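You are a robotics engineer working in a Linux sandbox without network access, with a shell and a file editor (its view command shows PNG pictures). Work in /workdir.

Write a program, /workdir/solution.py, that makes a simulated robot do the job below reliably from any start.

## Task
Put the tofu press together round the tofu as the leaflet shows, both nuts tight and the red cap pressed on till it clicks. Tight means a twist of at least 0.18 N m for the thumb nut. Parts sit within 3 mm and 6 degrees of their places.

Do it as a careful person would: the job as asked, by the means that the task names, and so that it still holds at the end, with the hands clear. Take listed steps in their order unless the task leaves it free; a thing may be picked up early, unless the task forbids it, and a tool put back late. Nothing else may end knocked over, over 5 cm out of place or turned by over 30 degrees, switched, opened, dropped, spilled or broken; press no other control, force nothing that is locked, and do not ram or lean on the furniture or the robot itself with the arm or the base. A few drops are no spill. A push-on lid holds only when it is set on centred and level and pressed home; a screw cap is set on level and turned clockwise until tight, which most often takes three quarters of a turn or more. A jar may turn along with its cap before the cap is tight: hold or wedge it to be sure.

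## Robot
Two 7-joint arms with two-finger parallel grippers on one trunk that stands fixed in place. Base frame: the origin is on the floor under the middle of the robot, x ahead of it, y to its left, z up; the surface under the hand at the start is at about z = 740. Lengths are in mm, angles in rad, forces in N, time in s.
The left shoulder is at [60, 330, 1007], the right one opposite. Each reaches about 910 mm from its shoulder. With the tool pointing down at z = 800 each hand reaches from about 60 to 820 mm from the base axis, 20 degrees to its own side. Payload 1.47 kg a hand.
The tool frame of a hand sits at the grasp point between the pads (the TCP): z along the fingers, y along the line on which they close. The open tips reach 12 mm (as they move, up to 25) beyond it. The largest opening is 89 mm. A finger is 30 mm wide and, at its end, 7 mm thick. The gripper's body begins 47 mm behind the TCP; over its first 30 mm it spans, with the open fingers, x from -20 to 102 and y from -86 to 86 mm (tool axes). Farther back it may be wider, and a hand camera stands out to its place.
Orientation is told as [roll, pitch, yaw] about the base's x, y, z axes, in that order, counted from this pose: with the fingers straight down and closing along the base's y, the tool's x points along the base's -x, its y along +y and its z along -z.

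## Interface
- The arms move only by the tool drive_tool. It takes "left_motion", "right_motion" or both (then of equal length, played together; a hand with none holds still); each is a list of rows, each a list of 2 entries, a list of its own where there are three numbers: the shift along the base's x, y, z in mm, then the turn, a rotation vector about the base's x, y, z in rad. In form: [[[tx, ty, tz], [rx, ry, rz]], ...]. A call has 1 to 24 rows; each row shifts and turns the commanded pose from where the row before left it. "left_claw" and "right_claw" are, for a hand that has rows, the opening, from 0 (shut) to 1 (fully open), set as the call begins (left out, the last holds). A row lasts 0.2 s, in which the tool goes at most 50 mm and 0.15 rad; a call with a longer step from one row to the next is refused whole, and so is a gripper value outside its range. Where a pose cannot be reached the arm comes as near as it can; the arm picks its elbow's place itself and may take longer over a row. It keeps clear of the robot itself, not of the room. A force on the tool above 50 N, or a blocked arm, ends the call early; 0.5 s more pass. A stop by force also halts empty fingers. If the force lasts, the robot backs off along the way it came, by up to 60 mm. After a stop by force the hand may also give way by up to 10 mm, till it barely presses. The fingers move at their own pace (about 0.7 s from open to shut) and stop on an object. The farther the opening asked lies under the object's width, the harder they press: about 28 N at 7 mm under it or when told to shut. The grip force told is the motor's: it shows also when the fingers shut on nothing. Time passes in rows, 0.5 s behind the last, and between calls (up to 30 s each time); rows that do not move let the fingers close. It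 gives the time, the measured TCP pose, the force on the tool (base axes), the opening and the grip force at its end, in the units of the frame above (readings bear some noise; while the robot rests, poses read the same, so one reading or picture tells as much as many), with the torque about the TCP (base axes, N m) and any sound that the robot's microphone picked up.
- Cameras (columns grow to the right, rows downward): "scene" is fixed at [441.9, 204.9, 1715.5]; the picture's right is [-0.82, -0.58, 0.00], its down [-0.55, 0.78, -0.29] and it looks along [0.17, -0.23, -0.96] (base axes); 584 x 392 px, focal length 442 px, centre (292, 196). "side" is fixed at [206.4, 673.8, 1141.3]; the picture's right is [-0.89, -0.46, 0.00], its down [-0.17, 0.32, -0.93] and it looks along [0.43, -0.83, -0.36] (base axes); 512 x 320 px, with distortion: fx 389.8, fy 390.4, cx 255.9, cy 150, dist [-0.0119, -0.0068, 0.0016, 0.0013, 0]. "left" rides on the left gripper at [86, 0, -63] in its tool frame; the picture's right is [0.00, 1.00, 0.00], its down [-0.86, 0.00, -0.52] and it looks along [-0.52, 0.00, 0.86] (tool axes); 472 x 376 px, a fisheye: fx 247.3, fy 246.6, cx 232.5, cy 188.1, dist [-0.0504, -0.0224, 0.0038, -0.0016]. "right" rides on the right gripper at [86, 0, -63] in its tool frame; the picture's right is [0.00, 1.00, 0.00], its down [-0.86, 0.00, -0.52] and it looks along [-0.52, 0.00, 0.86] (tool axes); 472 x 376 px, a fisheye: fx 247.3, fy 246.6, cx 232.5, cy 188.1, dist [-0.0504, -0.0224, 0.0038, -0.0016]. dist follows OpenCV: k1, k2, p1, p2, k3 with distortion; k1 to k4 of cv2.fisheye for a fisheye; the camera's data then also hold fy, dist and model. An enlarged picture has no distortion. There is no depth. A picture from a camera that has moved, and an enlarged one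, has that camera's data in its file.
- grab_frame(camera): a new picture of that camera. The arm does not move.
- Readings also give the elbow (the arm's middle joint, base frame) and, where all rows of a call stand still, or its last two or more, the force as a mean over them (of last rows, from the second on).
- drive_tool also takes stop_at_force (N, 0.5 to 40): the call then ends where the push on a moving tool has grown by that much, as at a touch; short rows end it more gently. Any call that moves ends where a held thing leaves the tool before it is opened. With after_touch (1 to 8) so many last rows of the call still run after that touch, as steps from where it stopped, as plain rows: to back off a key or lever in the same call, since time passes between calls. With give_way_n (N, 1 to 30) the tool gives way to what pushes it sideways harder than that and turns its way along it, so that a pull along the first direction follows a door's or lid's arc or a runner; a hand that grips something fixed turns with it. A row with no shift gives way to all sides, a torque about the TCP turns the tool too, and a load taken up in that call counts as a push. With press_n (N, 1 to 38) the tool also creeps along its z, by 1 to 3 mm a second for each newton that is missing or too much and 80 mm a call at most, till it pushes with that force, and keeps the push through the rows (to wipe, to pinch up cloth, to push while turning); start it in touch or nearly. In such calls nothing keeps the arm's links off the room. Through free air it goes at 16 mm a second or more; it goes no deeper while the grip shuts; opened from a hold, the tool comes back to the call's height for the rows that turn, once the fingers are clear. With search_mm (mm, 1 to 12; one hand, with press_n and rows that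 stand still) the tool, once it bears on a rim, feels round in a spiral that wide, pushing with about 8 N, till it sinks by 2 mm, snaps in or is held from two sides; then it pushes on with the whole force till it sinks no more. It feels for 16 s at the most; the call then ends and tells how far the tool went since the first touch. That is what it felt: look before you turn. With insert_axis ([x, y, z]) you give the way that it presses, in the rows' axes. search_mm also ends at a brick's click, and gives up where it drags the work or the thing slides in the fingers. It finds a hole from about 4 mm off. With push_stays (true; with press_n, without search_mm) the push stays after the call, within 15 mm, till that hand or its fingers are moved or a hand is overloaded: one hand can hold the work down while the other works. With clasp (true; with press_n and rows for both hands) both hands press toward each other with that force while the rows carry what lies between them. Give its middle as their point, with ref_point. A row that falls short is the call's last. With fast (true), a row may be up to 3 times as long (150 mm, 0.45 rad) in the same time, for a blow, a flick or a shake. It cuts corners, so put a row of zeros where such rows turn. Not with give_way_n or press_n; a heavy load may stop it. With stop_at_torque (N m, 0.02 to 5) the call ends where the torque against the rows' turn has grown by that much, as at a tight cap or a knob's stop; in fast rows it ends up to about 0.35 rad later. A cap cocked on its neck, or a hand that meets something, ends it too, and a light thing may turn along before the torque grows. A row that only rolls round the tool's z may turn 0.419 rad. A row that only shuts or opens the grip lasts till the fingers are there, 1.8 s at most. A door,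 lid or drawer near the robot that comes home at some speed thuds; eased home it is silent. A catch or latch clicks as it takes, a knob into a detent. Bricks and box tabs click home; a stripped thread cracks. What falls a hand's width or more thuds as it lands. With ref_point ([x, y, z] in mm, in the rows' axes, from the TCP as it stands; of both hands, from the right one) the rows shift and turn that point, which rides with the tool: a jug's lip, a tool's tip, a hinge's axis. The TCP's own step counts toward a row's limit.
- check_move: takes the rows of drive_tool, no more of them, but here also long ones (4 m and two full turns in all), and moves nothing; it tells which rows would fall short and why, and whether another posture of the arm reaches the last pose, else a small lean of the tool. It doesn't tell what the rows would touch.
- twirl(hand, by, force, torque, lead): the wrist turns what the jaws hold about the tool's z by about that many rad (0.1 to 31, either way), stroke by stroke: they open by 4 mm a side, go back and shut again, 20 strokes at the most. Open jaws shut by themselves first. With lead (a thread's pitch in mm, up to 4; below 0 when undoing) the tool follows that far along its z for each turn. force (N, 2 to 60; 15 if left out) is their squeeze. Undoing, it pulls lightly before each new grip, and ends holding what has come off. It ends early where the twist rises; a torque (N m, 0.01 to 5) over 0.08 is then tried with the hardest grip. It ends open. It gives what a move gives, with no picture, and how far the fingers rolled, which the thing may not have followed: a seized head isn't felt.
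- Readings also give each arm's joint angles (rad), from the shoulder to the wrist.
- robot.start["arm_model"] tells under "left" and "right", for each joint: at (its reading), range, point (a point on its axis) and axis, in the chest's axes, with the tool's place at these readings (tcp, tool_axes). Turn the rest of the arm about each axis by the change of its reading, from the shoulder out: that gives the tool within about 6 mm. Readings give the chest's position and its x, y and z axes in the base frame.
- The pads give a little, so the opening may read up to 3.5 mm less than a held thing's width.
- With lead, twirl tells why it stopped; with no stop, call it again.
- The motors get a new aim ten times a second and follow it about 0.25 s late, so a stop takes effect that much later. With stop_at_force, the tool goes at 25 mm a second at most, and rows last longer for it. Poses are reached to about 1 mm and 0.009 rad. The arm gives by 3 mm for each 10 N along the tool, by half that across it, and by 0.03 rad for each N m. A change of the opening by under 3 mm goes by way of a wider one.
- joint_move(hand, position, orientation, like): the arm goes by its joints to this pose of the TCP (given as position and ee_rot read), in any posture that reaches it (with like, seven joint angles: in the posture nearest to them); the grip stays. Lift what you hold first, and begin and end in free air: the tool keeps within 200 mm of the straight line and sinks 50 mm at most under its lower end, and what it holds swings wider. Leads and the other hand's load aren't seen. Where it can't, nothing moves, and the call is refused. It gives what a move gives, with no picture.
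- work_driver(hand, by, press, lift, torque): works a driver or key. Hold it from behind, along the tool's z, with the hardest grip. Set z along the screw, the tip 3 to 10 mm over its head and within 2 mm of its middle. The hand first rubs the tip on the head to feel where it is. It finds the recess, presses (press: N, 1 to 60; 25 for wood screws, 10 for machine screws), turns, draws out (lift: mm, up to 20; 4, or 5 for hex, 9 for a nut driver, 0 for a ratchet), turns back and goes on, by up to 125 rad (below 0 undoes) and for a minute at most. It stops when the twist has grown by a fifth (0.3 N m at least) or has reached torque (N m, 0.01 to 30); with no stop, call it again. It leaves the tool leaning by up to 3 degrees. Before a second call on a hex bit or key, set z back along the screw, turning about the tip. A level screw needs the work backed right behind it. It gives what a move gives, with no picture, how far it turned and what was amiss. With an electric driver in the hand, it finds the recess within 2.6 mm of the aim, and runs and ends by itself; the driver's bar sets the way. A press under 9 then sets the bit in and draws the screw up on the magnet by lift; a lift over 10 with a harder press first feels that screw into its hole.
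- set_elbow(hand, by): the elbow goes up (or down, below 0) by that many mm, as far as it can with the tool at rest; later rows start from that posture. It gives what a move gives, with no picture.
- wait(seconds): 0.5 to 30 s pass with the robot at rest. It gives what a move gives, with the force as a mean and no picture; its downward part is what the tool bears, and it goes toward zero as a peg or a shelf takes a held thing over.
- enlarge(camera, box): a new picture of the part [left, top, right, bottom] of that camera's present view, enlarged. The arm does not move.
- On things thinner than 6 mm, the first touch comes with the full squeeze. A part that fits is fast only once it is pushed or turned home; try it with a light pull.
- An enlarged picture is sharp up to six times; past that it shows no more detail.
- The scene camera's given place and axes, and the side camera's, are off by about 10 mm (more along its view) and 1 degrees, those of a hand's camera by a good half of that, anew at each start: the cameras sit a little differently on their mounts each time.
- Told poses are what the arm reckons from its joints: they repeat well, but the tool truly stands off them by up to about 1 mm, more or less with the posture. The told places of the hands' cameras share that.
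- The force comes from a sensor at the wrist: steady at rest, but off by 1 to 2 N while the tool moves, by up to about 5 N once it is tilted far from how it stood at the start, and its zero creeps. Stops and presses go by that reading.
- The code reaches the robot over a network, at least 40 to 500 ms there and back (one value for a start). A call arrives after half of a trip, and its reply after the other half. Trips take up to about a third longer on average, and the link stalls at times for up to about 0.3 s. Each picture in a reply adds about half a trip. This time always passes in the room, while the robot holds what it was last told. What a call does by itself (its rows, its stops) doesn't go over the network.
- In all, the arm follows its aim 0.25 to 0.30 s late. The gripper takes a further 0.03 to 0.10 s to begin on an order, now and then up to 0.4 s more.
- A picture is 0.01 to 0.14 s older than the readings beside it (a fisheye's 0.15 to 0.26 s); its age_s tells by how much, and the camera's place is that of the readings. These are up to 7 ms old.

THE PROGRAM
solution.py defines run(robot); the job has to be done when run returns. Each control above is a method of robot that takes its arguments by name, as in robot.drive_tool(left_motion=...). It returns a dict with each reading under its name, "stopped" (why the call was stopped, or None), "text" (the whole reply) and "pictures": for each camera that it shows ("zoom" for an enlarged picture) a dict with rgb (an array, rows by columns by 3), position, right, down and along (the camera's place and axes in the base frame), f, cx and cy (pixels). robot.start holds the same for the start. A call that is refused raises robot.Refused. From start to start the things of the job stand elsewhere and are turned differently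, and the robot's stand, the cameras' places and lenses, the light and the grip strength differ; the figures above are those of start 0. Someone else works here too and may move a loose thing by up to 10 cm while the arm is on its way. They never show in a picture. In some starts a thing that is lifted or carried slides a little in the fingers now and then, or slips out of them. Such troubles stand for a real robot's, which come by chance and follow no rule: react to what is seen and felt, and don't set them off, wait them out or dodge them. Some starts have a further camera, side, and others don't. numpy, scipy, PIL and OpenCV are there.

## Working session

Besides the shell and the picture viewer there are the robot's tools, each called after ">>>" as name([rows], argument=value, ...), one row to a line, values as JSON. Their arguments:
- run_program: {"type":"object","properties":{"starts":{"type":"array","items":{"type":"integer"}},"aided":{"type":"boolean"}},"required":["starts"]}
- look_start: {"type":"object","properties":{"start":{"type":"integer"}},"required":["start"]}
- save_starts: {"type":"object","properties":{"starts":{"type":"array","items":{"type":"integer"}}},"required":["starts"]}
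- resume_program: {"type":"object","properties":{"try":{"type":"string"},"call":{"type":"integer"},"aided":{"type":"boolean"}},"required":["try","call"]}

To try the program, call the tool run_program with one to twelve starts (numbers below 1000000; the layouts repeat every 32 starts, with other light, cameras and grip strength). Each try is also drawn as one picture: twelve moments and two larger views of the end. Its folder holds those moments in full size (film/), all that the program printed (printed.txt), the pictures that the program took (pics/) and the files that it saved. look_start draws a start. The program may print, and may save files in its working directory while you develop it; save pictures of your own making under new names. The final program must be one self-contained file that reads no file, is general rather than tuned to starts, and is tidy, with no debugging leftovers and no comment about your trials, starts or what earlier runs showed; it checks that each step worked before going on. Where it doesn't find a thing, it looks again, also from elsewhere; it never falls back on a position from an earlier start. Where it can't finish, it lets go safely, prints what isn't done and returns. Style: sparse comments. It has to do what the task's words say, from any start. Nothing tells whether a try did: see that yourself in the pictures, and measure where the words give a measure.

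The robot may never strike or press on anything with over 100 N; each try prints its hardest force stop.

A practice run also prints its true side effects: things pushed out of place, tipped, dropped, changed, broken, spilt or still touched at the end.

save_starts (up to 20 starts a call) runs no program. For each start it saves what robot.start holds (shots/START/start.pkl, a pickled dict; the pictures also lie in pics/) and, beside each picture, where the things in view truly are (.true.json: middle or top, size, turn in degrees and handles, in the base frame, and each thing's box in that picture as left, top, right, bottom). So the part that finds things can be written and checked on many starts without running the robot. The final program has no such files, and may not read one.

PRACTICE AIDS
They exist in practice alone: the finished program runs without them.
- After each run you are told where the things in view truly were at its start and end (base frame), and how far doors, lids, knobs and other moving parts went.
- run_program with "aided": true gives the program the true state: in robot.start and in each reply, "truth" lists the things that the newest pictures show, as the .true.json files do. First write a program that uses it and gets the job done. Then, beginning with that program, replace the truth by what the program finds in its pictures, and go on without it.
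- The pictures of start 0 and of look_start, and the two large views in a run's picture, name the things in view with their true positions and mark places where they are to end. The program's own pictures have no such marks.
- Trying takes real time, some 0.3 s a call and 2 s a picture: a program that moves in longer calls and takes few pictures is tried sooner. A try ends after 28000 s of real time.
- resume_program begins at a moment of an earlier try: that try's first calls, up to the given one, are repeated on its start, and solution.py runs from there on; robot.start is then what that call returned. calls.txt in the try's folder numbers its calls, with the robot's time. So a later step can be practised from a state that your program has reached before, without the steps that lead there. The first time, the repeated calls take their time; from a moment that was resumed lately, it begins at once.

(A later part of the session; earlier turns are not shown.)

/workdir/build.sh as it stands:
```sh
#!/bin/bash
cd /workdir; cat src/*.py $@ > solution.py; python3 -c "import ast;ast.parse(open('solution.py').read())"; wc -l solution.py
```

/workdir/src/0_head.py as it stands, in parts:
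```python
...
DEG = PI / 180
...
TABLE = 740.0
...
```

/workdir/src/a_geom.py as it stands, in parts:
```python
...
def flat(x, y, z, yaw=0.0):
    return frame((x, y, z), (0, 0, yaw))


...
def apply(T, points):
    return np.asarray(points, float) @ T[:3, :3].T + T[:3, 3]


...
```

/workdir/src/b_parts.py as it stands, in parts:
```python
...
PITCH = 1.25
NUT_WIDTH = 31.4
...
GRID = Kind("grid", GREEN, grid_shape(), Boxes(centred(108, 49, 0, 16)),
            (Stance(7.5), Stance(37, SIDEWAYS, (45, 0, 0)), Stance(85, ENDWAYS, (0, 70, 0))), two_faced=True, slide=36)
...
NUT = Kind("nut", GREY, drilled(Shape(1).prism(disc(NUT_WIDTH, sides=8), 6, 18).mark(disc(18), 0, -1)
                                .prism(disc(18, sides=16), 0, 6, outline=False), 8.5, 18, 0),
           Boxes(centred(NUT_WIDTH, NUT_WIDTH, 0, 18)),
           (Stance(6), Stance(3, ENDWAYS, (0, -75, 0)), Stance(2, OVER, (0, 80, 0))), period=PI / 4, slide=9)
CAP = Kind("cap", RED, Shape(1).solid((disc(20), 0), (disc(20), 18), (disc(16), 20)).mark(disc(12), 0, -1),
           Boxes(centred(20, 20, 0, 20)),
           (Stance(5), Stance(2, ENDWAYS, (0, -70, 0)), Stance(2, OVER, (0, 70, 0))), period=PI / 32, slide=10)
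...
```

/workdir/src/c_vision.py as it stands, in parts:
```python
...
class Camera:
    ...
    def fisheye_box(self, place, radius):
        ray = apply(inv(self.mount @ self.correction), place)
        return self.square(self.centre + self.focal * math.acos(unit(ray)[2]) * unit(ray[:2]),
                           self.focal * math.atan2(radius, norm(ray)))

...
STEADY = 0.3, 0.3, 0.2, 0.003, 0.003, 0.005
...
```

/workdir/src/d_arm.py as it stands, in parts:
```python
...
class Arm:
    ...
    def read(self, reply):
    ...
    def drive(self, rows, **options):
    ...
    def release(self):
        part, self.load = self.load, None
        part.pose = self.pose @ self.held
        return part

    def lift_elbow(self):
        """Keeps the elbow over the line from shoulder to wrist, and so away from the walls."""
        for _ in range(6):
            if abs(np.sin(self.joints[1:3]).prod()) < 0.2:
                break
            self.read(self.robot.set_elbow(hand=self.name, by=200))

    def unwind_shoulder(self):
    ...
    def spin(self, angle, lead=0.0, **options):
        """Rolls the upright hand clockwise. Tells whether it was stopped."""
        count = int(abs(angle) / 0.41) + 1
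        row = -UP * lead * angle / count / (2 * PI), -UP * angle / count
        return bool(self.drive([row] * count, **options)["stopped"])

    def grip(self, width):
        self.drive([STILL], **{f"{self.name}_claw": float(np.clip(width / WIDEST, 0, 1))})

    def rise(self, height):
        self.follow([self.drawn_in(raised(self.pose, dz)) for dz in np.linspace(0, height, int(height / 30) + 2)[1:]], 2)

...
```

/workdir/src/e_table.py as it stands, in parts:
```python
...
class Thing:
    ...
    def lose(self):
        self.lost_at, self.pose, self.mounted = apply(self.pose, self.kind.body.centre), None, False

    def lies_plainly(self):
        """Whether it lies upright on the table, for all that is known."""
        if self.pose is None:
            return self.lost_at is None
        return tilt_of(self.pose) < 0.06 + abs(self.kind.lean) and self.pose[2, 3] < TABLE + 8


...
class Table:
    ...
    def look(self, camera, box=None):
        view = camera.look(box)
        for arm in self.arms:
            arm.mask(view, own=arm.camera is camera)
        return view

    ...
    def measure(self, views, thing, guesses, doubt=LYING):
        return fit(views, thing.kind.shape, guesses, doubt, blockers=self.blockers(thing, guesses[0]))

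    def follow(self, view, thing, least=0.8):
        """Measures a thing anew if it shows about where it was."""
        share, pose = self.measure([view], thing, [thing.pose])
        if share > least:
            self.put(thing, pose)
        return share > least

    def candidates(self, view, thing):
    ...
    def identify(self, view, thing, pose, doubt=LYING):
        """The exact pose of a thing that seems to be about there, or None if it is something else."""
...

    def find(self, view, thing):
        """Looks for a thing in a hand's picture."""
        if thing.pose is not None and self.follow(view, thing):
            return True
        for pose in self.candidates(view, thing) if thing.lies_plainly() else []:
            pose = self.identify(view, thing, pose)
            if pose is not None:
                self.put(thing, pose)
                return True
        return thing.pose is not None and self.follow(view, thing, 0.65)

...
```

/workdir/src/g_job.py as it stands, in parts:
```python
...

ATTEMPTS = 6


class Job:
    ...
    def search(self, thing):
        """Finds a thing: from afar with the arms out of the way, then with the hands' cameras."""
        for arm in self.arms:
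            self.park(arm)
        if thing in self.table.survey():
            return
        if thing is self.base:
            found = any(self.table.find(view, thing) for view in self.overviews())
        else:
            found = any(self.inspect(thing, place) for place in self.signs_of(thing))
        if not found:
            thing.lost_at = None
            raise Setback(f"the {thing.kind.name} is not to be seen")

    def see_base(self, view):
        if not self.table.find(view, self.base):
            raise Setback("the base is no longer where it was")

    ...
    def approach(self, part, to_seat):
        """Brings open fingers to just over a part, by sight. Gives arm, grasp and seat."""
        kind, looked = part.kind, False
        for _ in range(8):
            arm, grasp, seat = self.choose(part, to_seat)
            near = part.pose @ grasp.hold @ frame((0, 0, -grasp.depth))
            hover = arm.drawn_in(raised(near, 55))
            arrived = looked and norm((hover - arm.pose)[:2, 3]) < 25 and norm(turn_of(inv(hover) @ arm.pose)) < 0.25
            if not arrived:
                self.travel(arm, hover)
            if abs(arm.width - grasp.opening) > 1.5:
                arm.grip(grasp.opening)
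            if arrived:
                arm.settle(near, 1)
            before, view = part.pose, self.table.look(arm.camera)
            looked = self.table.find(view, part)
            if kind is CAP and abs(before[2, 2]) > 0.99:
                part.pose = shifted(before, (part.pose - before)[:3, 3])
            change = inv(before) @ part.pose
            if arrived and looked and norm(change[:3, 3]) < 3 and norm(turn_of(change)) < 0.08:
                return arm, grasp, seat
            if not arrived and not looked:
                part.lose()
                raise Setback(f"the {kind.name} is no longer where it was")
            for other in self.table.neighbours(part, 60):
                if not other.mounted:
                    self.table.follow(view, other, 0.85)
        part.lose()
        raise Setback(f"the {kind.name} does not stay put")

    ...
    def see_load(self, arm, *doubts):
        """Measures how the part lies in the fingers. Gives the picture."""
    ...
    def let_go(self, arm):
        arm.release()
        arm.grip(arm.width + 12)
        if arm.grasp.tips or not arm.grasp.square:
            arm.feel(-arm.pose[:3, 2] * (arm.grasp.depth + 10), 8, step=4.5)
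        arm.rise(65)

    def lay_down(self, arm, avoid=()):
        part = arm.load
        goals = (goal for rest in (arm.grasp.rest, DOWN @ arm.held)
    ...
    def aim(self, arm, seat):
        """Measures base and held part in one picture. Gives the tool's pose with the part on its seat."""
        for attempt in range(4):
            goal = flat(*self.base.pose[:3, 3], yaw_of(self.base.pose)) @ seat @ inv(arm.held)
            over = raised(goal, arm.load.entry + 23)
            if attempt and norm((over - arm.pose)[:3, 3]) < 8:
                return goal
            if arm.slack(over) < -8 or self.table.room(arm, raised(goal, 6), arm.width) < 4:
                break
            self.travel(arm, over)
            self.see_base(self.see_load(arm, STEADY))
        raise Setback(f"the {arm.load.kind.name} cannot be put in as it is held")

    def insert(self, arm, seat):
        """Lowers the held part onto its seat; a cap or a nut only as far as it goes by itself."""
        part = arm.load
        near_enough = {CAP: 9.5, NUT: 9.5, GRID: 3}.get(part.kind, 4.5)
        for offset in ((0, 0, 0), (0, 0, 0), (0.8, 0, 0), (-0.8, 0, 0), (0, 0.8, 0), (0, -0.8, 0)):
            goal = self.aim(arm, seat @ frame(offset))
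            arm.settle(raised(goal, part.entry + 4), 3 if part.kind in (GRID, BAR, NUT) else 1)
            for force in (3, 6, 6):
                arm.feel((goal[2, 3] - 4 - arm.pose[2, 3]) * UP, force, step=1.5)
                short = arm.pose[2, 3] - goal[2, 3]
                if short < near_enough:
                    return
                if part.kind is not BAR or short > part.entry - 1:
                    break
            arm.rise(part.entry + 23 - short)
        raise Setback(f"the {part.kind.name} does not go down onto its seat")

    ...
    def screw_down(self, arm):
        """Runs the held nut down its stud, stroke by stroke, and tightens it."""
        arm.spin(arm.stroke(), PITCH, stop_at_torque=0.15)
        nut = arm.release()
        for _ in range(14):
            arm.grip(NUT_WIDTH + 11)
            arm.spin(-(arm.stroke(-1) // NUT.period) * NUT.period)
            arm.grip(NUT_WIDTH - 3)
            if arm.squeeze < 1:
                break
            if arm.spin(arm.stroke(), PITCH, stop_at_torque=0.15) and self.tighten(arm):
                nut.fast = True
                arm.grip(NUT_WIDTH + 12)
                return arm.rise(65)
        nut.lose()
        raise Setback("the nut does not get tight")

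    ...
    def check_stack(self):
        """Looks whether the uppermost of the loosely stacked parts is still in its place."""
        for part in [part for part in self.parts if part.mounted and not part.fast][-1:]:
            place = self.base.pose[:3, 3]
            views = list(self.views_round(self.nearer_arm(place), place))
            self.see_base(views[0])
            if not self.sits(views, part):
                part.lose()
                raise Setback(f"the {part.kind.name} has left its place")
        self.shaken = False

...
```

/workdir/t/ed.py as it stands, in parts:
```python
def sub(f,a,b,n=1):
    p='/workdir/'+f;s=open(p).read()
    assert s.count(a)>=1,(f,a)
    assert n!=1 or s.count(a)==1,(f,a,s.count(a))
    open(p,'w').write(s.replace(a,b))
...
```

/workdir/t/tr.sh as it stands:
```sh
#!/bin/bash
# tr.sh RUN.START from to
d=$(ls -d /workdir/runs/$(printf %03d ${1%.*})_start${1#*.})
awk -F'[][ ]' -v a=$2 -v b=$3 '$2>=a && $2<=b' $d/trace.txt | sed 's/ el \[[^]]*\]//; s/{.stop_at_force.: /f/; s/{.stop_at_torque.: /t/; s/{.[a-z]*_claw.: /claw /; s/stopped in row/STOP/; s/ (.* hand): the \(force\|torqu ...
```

```bash
cd /workdir && t/tr.sh 20.14 58 88 | grep -v set_elbow; for d in runs/020_*; do grep -B2 -A0 "heard: snap" $d/trace.txt | sed 's/ el \[[^]]*\]//' | cut -c1-170; grep -B200 "heard: snap" $d/trace.txt | grep chose | tail -1; done
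```

```text
[58 87s]   . r 1 [0. 0. 0.] claw 7.0} [758.8, -45.4, 853.3] F [-0.2, 0.1, 0.3] M 0.04 w 14.1 17.6 j7 -0.073 
[59 91s]   . r 17 [-77.3 -20.7   0. ] f25} [682.5, -63.3, 853.4] F [2.8, 3.3, 0.1] M 0.02 w 13.7 17.3 j7 -0.061 
[60 93s]   . r 1 [0. 0. 0.] claw 36.0} [682.4, -63.3, 853.3] F [-0.3, 0.4, 0.4] M -0.03 w 35.5 0.0 j7 -0.061 
[61 94s]   . r 5 [ 0.  0. 80.]  [682.3, -66.3, 933.6] F [0.0, 0.0, 0.2] M -0.01 w 35.5 0.2 j7 -0.044 
[62 94s]    moved press base [ 647. -140.  807.] 58.0 0
[62 94s]    fit base 0.45 [ 633.3 -130.7  739.8] 46.8 [-0. -0.] d [ 3.9 -2.2 -0. ] err [-13.7   9.3   0.3] -11.2 tilt 0/0
[62 94s]    fit base 0.80 [ 647.3 -139.4  739.9] -122.5 [-0. -0.] d [-1.   3.9 -0.1] err [0.3 0.6 0.4] 179.5 tilt 0/0
[62 94s]    fit base 0.81 [ 647.3 -139.4  739.8] -122.5 [-0. -0.] d [-0.  -0.  -0.1] err [0.3 0.6 0.3] 179.5 tilt 0/0
[62 94s]    fit base 0.97 [ 647.2 -139.5  739.8] 57.5 [-0. -0.] d [-0.1 -0.1 -0.1] err [0.2 0.5 0.3] -0.5 tilt 0/0
[62 94s] -- take cap real 182 cpu 13
[63 94s] chose right tilt 15 cost 0.26 open 38 
[64 100s]   . r 7 [  83.9 -174.1   -8.6]  [765.4, -238.5, 924.3] F [-0.7, 1.0, 0.7] M -0.05 w 35.5 0.1 j7 -0.649 
[65 102s]   . r 6 [ 28.8 -59.9 -74. ]  [794.6, -300.2, 850.9] F [-0.1, 0.0, 0.3] M -0.01 w 35.5 0.1 j7 -0.824 
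[66 103s]   . r 1 [0. 0. 0.] claw 38.0} [794.7, -300.2, 851.2] F [0.0, 0.3, 0.2] M 0.0 w 37.6 0.1 j7 -0.824 
[67 103s]    fit cap 0.90 [ 798.7 -294.6  740. ] -5.3 [-0.  0.] d [ 0.1 -0.1 -0. ] err [-0.3  0.4 -0. ] -0.3 tilt 0/0
[68 103s] chose right tilt 15 cost 0.26 open 38 
[69 107s]   . r 4 [ -0.4   1.7 -53.9]  [794.4, -297.9, 796.7] F [-0.3, 0.3, 0.1] M -0.02 w 37.6 0.0 j7 -0.84 
[70 108s]   . r 2 [-0.1 -0.3 -1.7]  [794.4, -298.0, 794.8] F [-0.3, 0.0, 0.0] M -0.02 w 37.6 0.1 j7 -0.84 
[71 108s]    fit cap 1.00 [ 798.5 -294.4  739.9] -4.9 [0. 0.] d [-0.3  0.2 -0. ] err [-0.5  0.6 -0.1] 0.1 tilt 0/0
[72 111s]   . r 8 [  4.1   3.6 -21.6] f4} [799.0, -294.9, 774.1] F [-0.3, 0.1, 0.4] M -0.01 w 37.6 0.1 j7 -0.838 
[73 112s]   . r 1 [0. 0. 0.] claw 13.0} [798.9, -294.9, 774.0] F [-0.2, -0.1, 0.1] M -0.01 w 19.9 18.2 j7 -0.838 
[74 114s]   . r 6 [ 0.  0. 25.] f8} [798.2, -295.5, 798.6] F [0.0, 0.2, 0.1] M -0.01 w 19.9 18.2 j7 -0.829 
[75 114s]    moved spout cap [ 799. -295.  775.] -50.0 0
[75 114s]    fit cap 1.00 [ 798.3 -295.5  764.3] -3.7 [ 0. -0.] d [-0.   0.1 -0.3] err [-0.7 -0.5 -0.7] 1.3 tilt 0/0
[76 114s] -- insert right real 216 cpu 17
[77 118s]   . r 10 [-83.5 172.4  38.5]  [715.2, -122.9, 837.0] F [-0.1, 0.4, 0.1] M -0.02 w 19.9 18.8 j7 -0.86 
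[78 118s]    moved spout cap [ 715. -123.  813.] -34.0 0
[78 118s]    fit cap 1.00 [ 715.1 -122.9  802.7] 12.5 [0.1 0.1] d [-0.1  0.  -0. ] err [ 0.1  0.1 -0.3] 1.5 tilt 0/0
[78 118s]    fit base 0.94 [ 647.3 -139.2  739.9] 57.5 [-0. -0.] d [0.  0.3 0.1] err [0.2 0.8 0.4] -0.5 tilt 0/0
[79 120s]   . r 3 [ -0.4   0.1 -16.8]  [714.2, -123.0, 820.6] F [-0.2, 0.2, 0.5] M -0.01 w 19.9 19.1 j7 -0.867 
[80 121s]   . r 2 [ 0.3  0.1 -2.2]  [714.9, -122.3, 818.3] F [0.1, 0.0, 0.3] M 0.0 w 19.9 18.1 j7 -0.867 
[81 123s]   . r 13 [  0.    0.  -18.1] f3} [715.1, -122.8, 812.2] F [-0.5, 0.0, 0.2] M -0.02 w 19.9 18.3 j7 -0.869 STOP 6
[82 128s]   . r 19 [  0.   0. -18.] f16} [715.4, -122.9, 804.2] F [-7.4, -2.5, 12.3] M 0.0 w 19.9 18.3 j7 -0.873 
[83 132s]   . r 19 [  0.   0. -18.] f22} [715.9, -121.9, 798.1] F [-13.6, -2.4, 26.9] M -0.02 w 19.9 16.1 j7 -0.878  heard: snap
[84 134s]   . r 1 [0. 0. 0.] claw 31.9} [715.7, -121.9, 797.8] F [-0.3, 0.3, 0.0] M -0.02 w 32.5 0.1 j7 -0.878 
[85 136s]   . r 5 [ 0.  0. 65.]  [714.8, -123.1, 843.3] F [-0.1, 0.4, 0.3] M -0.02 w 32.5 0.1 j7 -0.852 
[85 136s] -- verify right cap real 242 cpu 17
[86 136s]    moved spout cap [ 715. -123.  780.] -35.0 0
[86 136s]    fit base 0.99 [ 647.1 -139.1  739.8] 57.5 [-0.  -0.1] d [-0.2  0.1 -0.1] err [-0.9  0.9  0.3] -0.5 tilt 0/0
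[86 136s]    fit cap 1.00 [ 714.7 -122.8  769.8] 63.2 [-0.  -0.1] d [ 0.1 -0.2 -0. ] err [-0.3  0.2 -0.2] 2.5 tilt 0/0
[87 136s] == mount grid real 245 cpu 18
[87 136s] -- take grid real 246 cpu 18
[88 136s] chose right tilt 20 cost 0.57 open 67 
[67 124s]   . r 2 [ 0.2  0.  -2.2]  [597.1, -80.4, 812.7] F [-0.1, 0.0, -0.1] M -0.01 w 19.5 24.3 j7 1.702 
[68 128s]   . r 12 [  0.    0.  -17.2] {'stop_at_force': 3} [597.1, -80.3, 800.9] F [0.3, 0.1, 0.4] M -0.01 w 19.5 24.5 j7 1.705 stopped in row 11 (right hand): the force
[69 130s]   . r 19 [  0.   0. -18.] {'stop_at_force': 16} [597.4, -80.5, 799.5] F [-0.3, 0.4, 0.7] M 0.01 w 19.5 24.6 j7 1.703 stopped in row 11 (right hand): the force o
[55 98s] chose right tilt 0 cost 0.00 open 38 
[232 439s]   . l 2 [ 0.2  0.1 -2. ]  [683.6, 147.5, 814.6] F [-1.1, -0.1, -0.1] M -0.02 w 19.2 27.9 j7 2.304 
[233 442s]   . l 12 [  0.    0.  -17.8] {'stop_at_force': 3} [684.3, 146.9, 801.1] F [-1.1, -0.2, 0.8] M -0.01 w 19.2 27.8 j7 2.304 stopped in row 12 (left hand): the for
[234 445s]   . l 19 [  0.   0. -18.] {'stop_at_force': 16} [684.3, 146.8, 799.9] F [-0.5, -0.7, 0.6] M -0.02 w 19.2 27.6 j7 2.302 stopped in row 14 (left hand): the force
[218 404s] chose left tilt 0 cost 0.00 open 38 
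[95 145s]   . r 2 [ 0.2 -0.2 -1.7]  [535.0, 29.3, 816.5] F [0.2, -0.4, -0.1] M 0.0 w 20.0 18.2 j7 -1.162 
[96 148s]   . r 13 [  0.    0.  -18.3] {'stop_at_force': 3} [535.2, 29.1, 803.0] F [0.1, -0.6, -0.2] M 0.0 w 20.0 18.2 j7 -1.155 stopped in row 12 (right hand): the force
[97 151s]   . r 19 [  0.   0. -18.] {'stop_at_force': 16} [535.0, 29.2, 801.4] F [-0.2, -0.7, 0.0] M -0.01 w 20.0 18.0 j7 -1.152 stopped in row 12 (right hand): the force
[79 119s] chose right tilt -5 cost 0.09 open 38 
[81 123s]   . r 13 [  0.    0.  -18.1] {'stop_at_force': 3} [715.1, -122.8, 812.2] F [-0.5, 0.0, 0.2] M -0.02 w 19.9 18.3 j7 -0.869 stopped in row 6 (right hand): the for
[82 128s]   . r 19 [  0.   0. -18.] {'stop_at_force': 16} [715.4, -122.9, 804.2] F [-7.4, -2.5, 12.3] M 0.0 w 19.9 18.3 j7 -0.873 
[83 132s]   . r 19 [  0.   0. -18.] {'stop_at_force': 22} [715.9, -121.9, 798.1] F [-13.6, -2.4, 26.9] M -0.02 w 19.9 16.1 j7 -0.878  heard: snap
[68 103s] chose right tilt 15 cost 0.26 open 38 
[59 100s]   . r 2 [ 0.1  0.1 -2. ]  [453.2, -11.8, 813.5] F [-0.3, -0.1, -0.2] M 0.0 w 19.2 18.2 j7 -1.574 
[60 103s]   . r 13 [  0.    0.  -18.3] {'stop_at_force': 3} [453.4, -11.1, 800.7] F [-0.6, 1.3, 0.6] M 0.0 w 19.2 18.2 j7 -1.566 stopped in row 11 (right hand): the force
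[61 106s]   . r 19 [  0.   0. -18.] {'stop_at_force': 16} [453.1, -11.0, 799.1] F [-0.6, 0.5, 0.9] M 0.03 w 19.2 17.9 j7 -1.564 stopped in row 11 (right hand): the force 
[44 71s] chose right tilt 0 cost 0.00 open 38 
[114 207s]   . r 2 [ 0.2  0.1 -2.1]  [648.4, -145.5, 813.0] F [0.1, -0.2, 0.5] M 0.0 w 19.6 28.1 j7 -0.482 
[115 209s]   . r 13 [  0.   0. -18.] {'stop_at_force': 3} [649.2, -145.0, 807.7] F [1.1, 0.2, 0.7] M 0.01 w 19.6 27.9 j7 -0.478 stopped in row 7 (right hand): the force o
[116 213s]   . r 19 [  0.   0. -18.] {'stop_at_force': 16} [649.1, -144.9, 799.3] F [3.3, 1.8, 0.5] M -0.02 w 19.6 27.8 j7 -0.475 stopped in row 18 (right hand): the forc
[100 176s] chose right tilt 0 cost 0.00 open 38 
[115 178s]   . r 2 [-0.1 -0.  -1.9]  [659.8, -189.2, 813.5] F [0.0, 0.0, -0.4] M 0.01 w 20.0 15.8 j7 1.248 
[116 181s]   . r 13 [  0.    0.  -18.1] {'stop_at_force': 3} [659.9, -189.2, 807.1] F [0.0, 0.1, -0.2] M 0.01 w 20.0 16.6 j7 1.248 stopped in row 7 (right hand): the forc
[117 185s]   . r 19 [  0.   0. -18.] {'stop_at_force': 16} [660.1, -189.1, 798.4] F [-7.3, -1.8, 12.1] M 0.04 w 20.0 16.4 j7 1.248  heard: snap
[103 156s] chose right tilt 0 cost 0.00 open 38 
[64 96s]   . r 2 [-0.1  0.2 -2.2]  [518.5, -158.9, 814.9] F [0.2, 0.2, 0.0] M 0.0 w 19.6 17.8 j7 2.368 
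[65 98s]   . r 13 [  0.    0.  -18.5] {'stop_at_force': 3} [518.6, -158.6, 801.1] F [0.0, -0.1, 0.7] M 0.01 w 19.6 18.6 j7 2.36 stopped in row 12 (right hand): the force 
[66 102s]   . r 19 [  0.   0. -18.] {'stop_at_force': 16} [519.0, -157.8, 795.8] F [0.1, 0.3, 0.9] M 0.01 w 19.6 18.2 j7 2.36 stopped in row 16 (right hand): the force on
[44 67s] chose right tilt 0 cost 0.00 open 38 
[70 116s]   . r 2 [ 0.   0.1 -1.9]  [642.6, -87.7, 813.1] F [0.2, 0.2, -0.1] M 0.0 w 19.7 22.5 j7 0.18 
[71 118s]   . r 12 [  0.    0.  -17.7] {'stop_at_force': 3} [642.6, -87.6, 801.0] F [0.5, 0.2, 0.3] M 0.0 w 19.7 22.7 j7 0.182 stopped in row 11 (right hand): the force o
[72 121s]   . r 19 [  0.   0. -18.] {'stop_at_force': 16} [642.8, -87.6, 799.9] F [0.1, 0.2, 0.5] M -0.01 w 19.7 21.9 j7 0.182 stopped in row 11 (right hand): the force o
[58 91s] chose right tilt 0 cost 0.00 open 38 
[56 118s]   . r 2 [-0. -0. -2.]  [536.3, -90.0, 816.1] F [-0.2, -0.1, 0.2] M 0.0 w 19.4 16.8 j7 0.695 
[57 120s]   . r 13 [  0.    0.  -18.2] {'stop_at_force': 3} [536.3, -90.1, 810.8] F [-0.2, 0.1, 0.5] M 0.01 w 19.4 16.5 j7 0.693 stopped in row 6 (right hand): the force 
[58 125s]   . r 19 [  0.   0. -18.] {'stop_at_force': 16} [537.2, -91.2, 798.3] F [-3.4, -3.3, 9.0] M 0.02 w 19.1 16.2 j7 0.679  heard: snap
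[41 84s] chose right tilt -5 cost 0.09 open 38 
[60 103s]   . r 2 [-0.   0.  -2.1]  [523.4, -60.9, 814.9] F [-0.2, -0.3, 0.0] M 0.0 w 19.6 19.3 j7 2.522 
[61 105s]   . r 13 [  0.    0.  -18.2] {'stop_at_force': 3} [523.7, -60.8, 809.0] F [-0.6, -0.5, 0.2] M 0.01 w 19.6 16.7 j7 2.52 stopped in row 6 (right hand): the force 
[62 109s]   . r 19 [  0.   0. -18.] {'stop_at_force': 16} [523.6, -61.2, 799.8] F [0.0, -0.4, 0.6] M -0.03 w 19.6 16.6 j7 2.52 stopped in row 19 (right hand): the force o
[47 77s] chose right tilt 0 cost 0.00 open 38 
[84 162s]   . r 2 [ 0.1  0.  -1.9]  [667.8, 25.8, 813.7] F [0.1, 0.3, 0.0] M 0.0 w 19.5 27.5 j7 -1.491 
[85 165s]   . r 12 [  0.    0.  -17.6] {'stop_at_force': 3} [668.1, 25.5, 801.1] F [0.4, 0.3, 1.1] M 0.0 w 19.5 27.8 j7 -1.491 stopped in row 12 (right hand): the force o
[86 168s]   . r 19 [  0.   0. -18.] {'stop_at_force': 16} [668.5, 25.4, 800.0] F [0.0, -0.2, 1.0] M -0.02 w 19.5 28.2 j7 -1.489 stopped in row 12 (right hand): the force 
[71 133s] chose right tilt 0 cost 0.00 open 38 
```

```bash
cd /workdir && cat t/ed.py && python3 - <<'E'
exec(open('t/ed.py').read())
sub('src/d_arm.py','''            self.read(self.robot.set_elbow(hand=self.name, by=200))
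''','''            before = self.elbow
            self.read(self.robot.set_elbow(hand=self.name, by=200))
            if norm(self.elbow - before) < 3:
                break
''')
sub('src/g_job.py','ATTEMPTS = 6\n','''ATTEMPTS = 10
PROBES = [(0, 0, 0)] * 2 + [apply(flat(0, 0, 0, turn * DEG), (radius, 0, 0)) for radius, turns in (
    (0.8, (0, 180, 90, 270)), (1.4, (45, 225, 135, 315)), (1.8, (0, 180, 90, 270))) for turn in turns]
''')
sub('src/g_job.py','''        near_enough = {CAP: 9.5, NUT: 9.5, GRID: 3}.get(part.kind, 4.5)
        for offset in ((0, 0, 0), (0, 0, 0), (0.8, 0, 0), (-0.8, 0, 0), (0, 0.8, 0), (0, -0.8, 0)):
''','''        near_enough = {NUT: 9.5, GRID: 3}.get(part.kind, 4.5)
        for offset in PROBES:
''')
sub('src/g_job.py','''        arm.spin(arm.stroke(), PITCH, stop_at_torque=0.15)
        nut = arm.release()
        for _ in range(14):
            arm.grip(NUT_WIDTH + 11)
            arm.spin(''','''        def off_centre():
            return arm.pose[:3, :3] @ arm.held[:3, 3] * (1, 1, 0)

        arm.spin(arm.stroke(), PITCH, stop_at_torque=0.15, ref_point=off_centre().tolist())
        nut = arm.release()
        for stroke in range(14):
            arm.grip(NUT_WIDTH + 11)
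            if stroke == 0:
                arm.drive([(off_centre(), (0, 0, 0))])
            arm.spin(''')
sub('src/g_job.py','''                return arm.rise(65)
        nut.lose()''','''                arm.rise(65)
                arm.spin(min(0, arm.stroke()))
                return
        nut.lose()''')
sub('src/g_job.py','''            self.see_base(self.see_load(arm, STEADY))
''','''            near_end = arm.camera.fisheye_box((*apply(arm.pose, (110, 0, 0))[:2], TABLE + 30), 80)
            self.see_base(self.see_load(arm, STEADY), self.table.look(arm.camera, near_end))
''')
sub('src/g_job.py','''    def see_base(self, view):
        if not self.table.find(view, self.base):''','''    def see_base(self, *views):
        if not self.table.find(views, self.base):''')
sub('src/g_job.py','self.table.find(view, thing) for view','self.table.find([view], thing) for view')
sub('src/g_job.py','looked = self.table.find(view, part)','looked = self.table.find([view], part)')
sub('src/g_job.py','self.table.follow(view, other, 0.85)','self.table.follow([view], other, 0.85)')
sub('src/g_job.py','self.see_base(views[0])','self.see_base(*views)')
sub('src/e_table.py','''    def follow(self, view, thing, least=0.8):
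        """Measures a thing anew if it shows about where it was."""
        share, pose = self.measure([view], thing, [thing.pose])''','''    def follow(self, views, thing, least=0.8):
        """Measures a thing anew if it shows about where it was."""
        share, pose = self.measure(views, thing, [thing.pose])''')
sub('src/e_table.py','''    def find(self, view, thing):
        """Looks for a thing in a hand's picture."""
        if thing.pose is not None and self.follow(view, thing):
            return True
        for pose in self.candidates(view, thing) if thing.lies_plainly() else []:
            pose = self.identify(view, thing, pose)''','''    def find(self, views, thing):
        """Looks for a thing in a hand's pictures."""
        if thing.pose is not None and self.follow(views, thing):
            return True
        for pose in self.candidates(views[0], thing) if thing.lies_plainly() else []:
            pose = self.identify(views[0], thing, pose)''')
sub('src/e_table.py','self.follow(view, thing, 0.65)','self.follow(views, thing, 0.65)')
E
grep -n "\.find(\|\.follow(\[\?view" src/*.py; diff -r src bak/v2c | head -120
```

```text
def sub(f,a,b,n=1):
    p='/workdir/'+f;s=open(p).read()
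    assert s.count(a)>=1,(f,a)
    assert n!=1 or s.count(a)==1,(f,a,s.count(a))
    open(p,'w').write(s.replace(a,b))
def between(f,a,b,new):
    p='/workdir/'+f;s=open(p).read();i=s.index(a);j=s.index(b,i+len(a)) if b else len(s)
    open(p,'w').write(s[:i]+new+s[j:])
src/e_table.py:142:        if thing.pose is not None and self.follow(views, thing):
src/e_table.py:149:        return thing.pose is not None and self.follow(views, thing, 0.65)
src/g_job.py:89:            found = any(self.table.find([view], thing) for view in self.overviews())
src/g_job.py:97:        if not self.table.find(views, self.base):
src/g_job.py:124:            looked = self.table.find([view], part)
src/g_job.py:135:                    self.table.follow([view], other, 0.85)
diff -r src/d_arm.py bak/v2c/d_arm.py
133d132
<             before = self.elbow
135,136d133
<             if norm(self.elbow - before) < 3:
<                 break
diff -r src/e_table.py bak/v2c/e_table.py
113c113
<     def follow(self, views, thing, least=0.8):
---
>     def follow(self, view, thing, least=0.8):
115c115
<         share, pose = self.measure(views, thing, [thing.pose])
---
>         share, pose = self.measure([view], thing, [thing.pose])
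140,142c140,142
<     def find(self, views, thing):
<         """Looks for a thing in a hand's pictures."""
<         if thing.pose is not None and self.follow(views, thing):
---
>     def find(self, view, thing):
>         """Looks for a thing in a hand's picture."""
>         if thing.pose is not None and self.follow(view, thing):
144,145c144,145
<         for pose in self.candidates(views[0], thing) if thing.lies_plainly() else []:
<             pose = self.identify(views[0], thing, pose)
---
>         for pose in self.candidates(view, thing) if thing.lies_plainly() else []:
>             pose = self.identify(view, thing, pose)
149c149
<         return thing.pose is not None and self.follow(views, thing, 0.65)
---
>         return thing.pose is not None and self.follow(view, thing, 0.65)
diff -r src/g_job.py bak/v2c/g_job.py
5,7c5
< ATTEMPTS = 10
< PROBES = [(0, 0, 0)] * 2 + [apply(flat(0, 0, 0, turn * DEG), (radius, 0, 0)) for radius, turns in (
<     (0.8, (0, 180, 90, 270)), (1.4, (45, 225, 135, 315)), (1.8, (0, 180, 90, 270))) for turn in turns]
---
> ATTEMPTS = 6
89c87
<             found = any(self.table.find([view], thing) for view in self.overviews())
---
>             found = any(self.table.find(view, thing) for view in self.overviews())
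96,97c94,95
<     def see_base(self, *views):
<         if not self.table.find(views, self.base):
---
>     def see_base(self, view):
>         if not self.table.find(view, self.base):
124c122
<             looked = self.table.find([view], part)
---
>             looked = self.table.find(view, part)
135c133
<                     self.table.follow([view], other, 0.85)
---
>                     self.table.follow(view, other, 0.85)
266,267c264
<             near_end = arm.camera.fisheye_box((*apply(arm.pose, (110, 0, 0))[:2], TABLE + 30), 80)
<             self.see_base(self.see_load(arm, STEADY), self.table.look(arm.camera, near_end))
---
>             self.see_base(self.see_load(arm, STEADY))
273,274c270,271
<         near_enough = {NUT: 9.5, GRID: 3}.get(part.kind, 4.5)
<         for offset in PROBES:
---
>         near_enough = {CAP: 9.5, NUT: 9.5, GRID: 3}.get(part.kind, 4.5)
>         for offset in ((0, 0, 0), (0, 0, 0), (0.8, 0, 0), (-0.8, 0, 0), (0, 0.8, 0), (0, -0.8, 0)):
295,298c292
<         def off_centre():
<             return arm.pose[:3, :3] @ arm.held[:3, 3] * (1, 1, 0)
< 
<         arm.spin(arm.stroke(), PITCH, stop_at_torque=0.15, ref_point=off_centre().tolist())
---
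>         arm.spin(arm.stroke(), PITCH, stop_at_torque=0.15)
300c294
<         for stroke in range(14):
---
>         for _ in range(14):
302,303d295
<             if stroke == 0:
<                 arm.drive([(off_centre(), (0, 0, 0))])
311,313c303
<                 arm.rise(65)
<                 arm.spin(min(0, arm.stroke()))
<                 return
---
>                 return arm.rise(65)
351c341
<             self.see_base(*views)
---
>             self.see_base(views[0])
```

```bash
cd /workdir && ./build.sh t/debug.py && ls runs | sed 's/_start/ /' | awk '{a[$1]=a[$1]" "$2} END{for(k in a) print k":"a[k]}' | sort; df -h . | tail -1
```

```text
1831 solution.py
002: 0
003: 0
004: 0
005: 0
006: 0
007: 0
008: 0
009: 0
010: 0
011: 0
013: 1
014: 1
015: 1 5
016: 0 2 3 4 6 7
017: 2 4
018: 1 10 11 12 13 14 15 2 3 4 8 9
019: 1
020: 0 1 10 14 3 4 45 47 5 6 7 9
/dev/vda        252G  5.0G   77G   7% /
```

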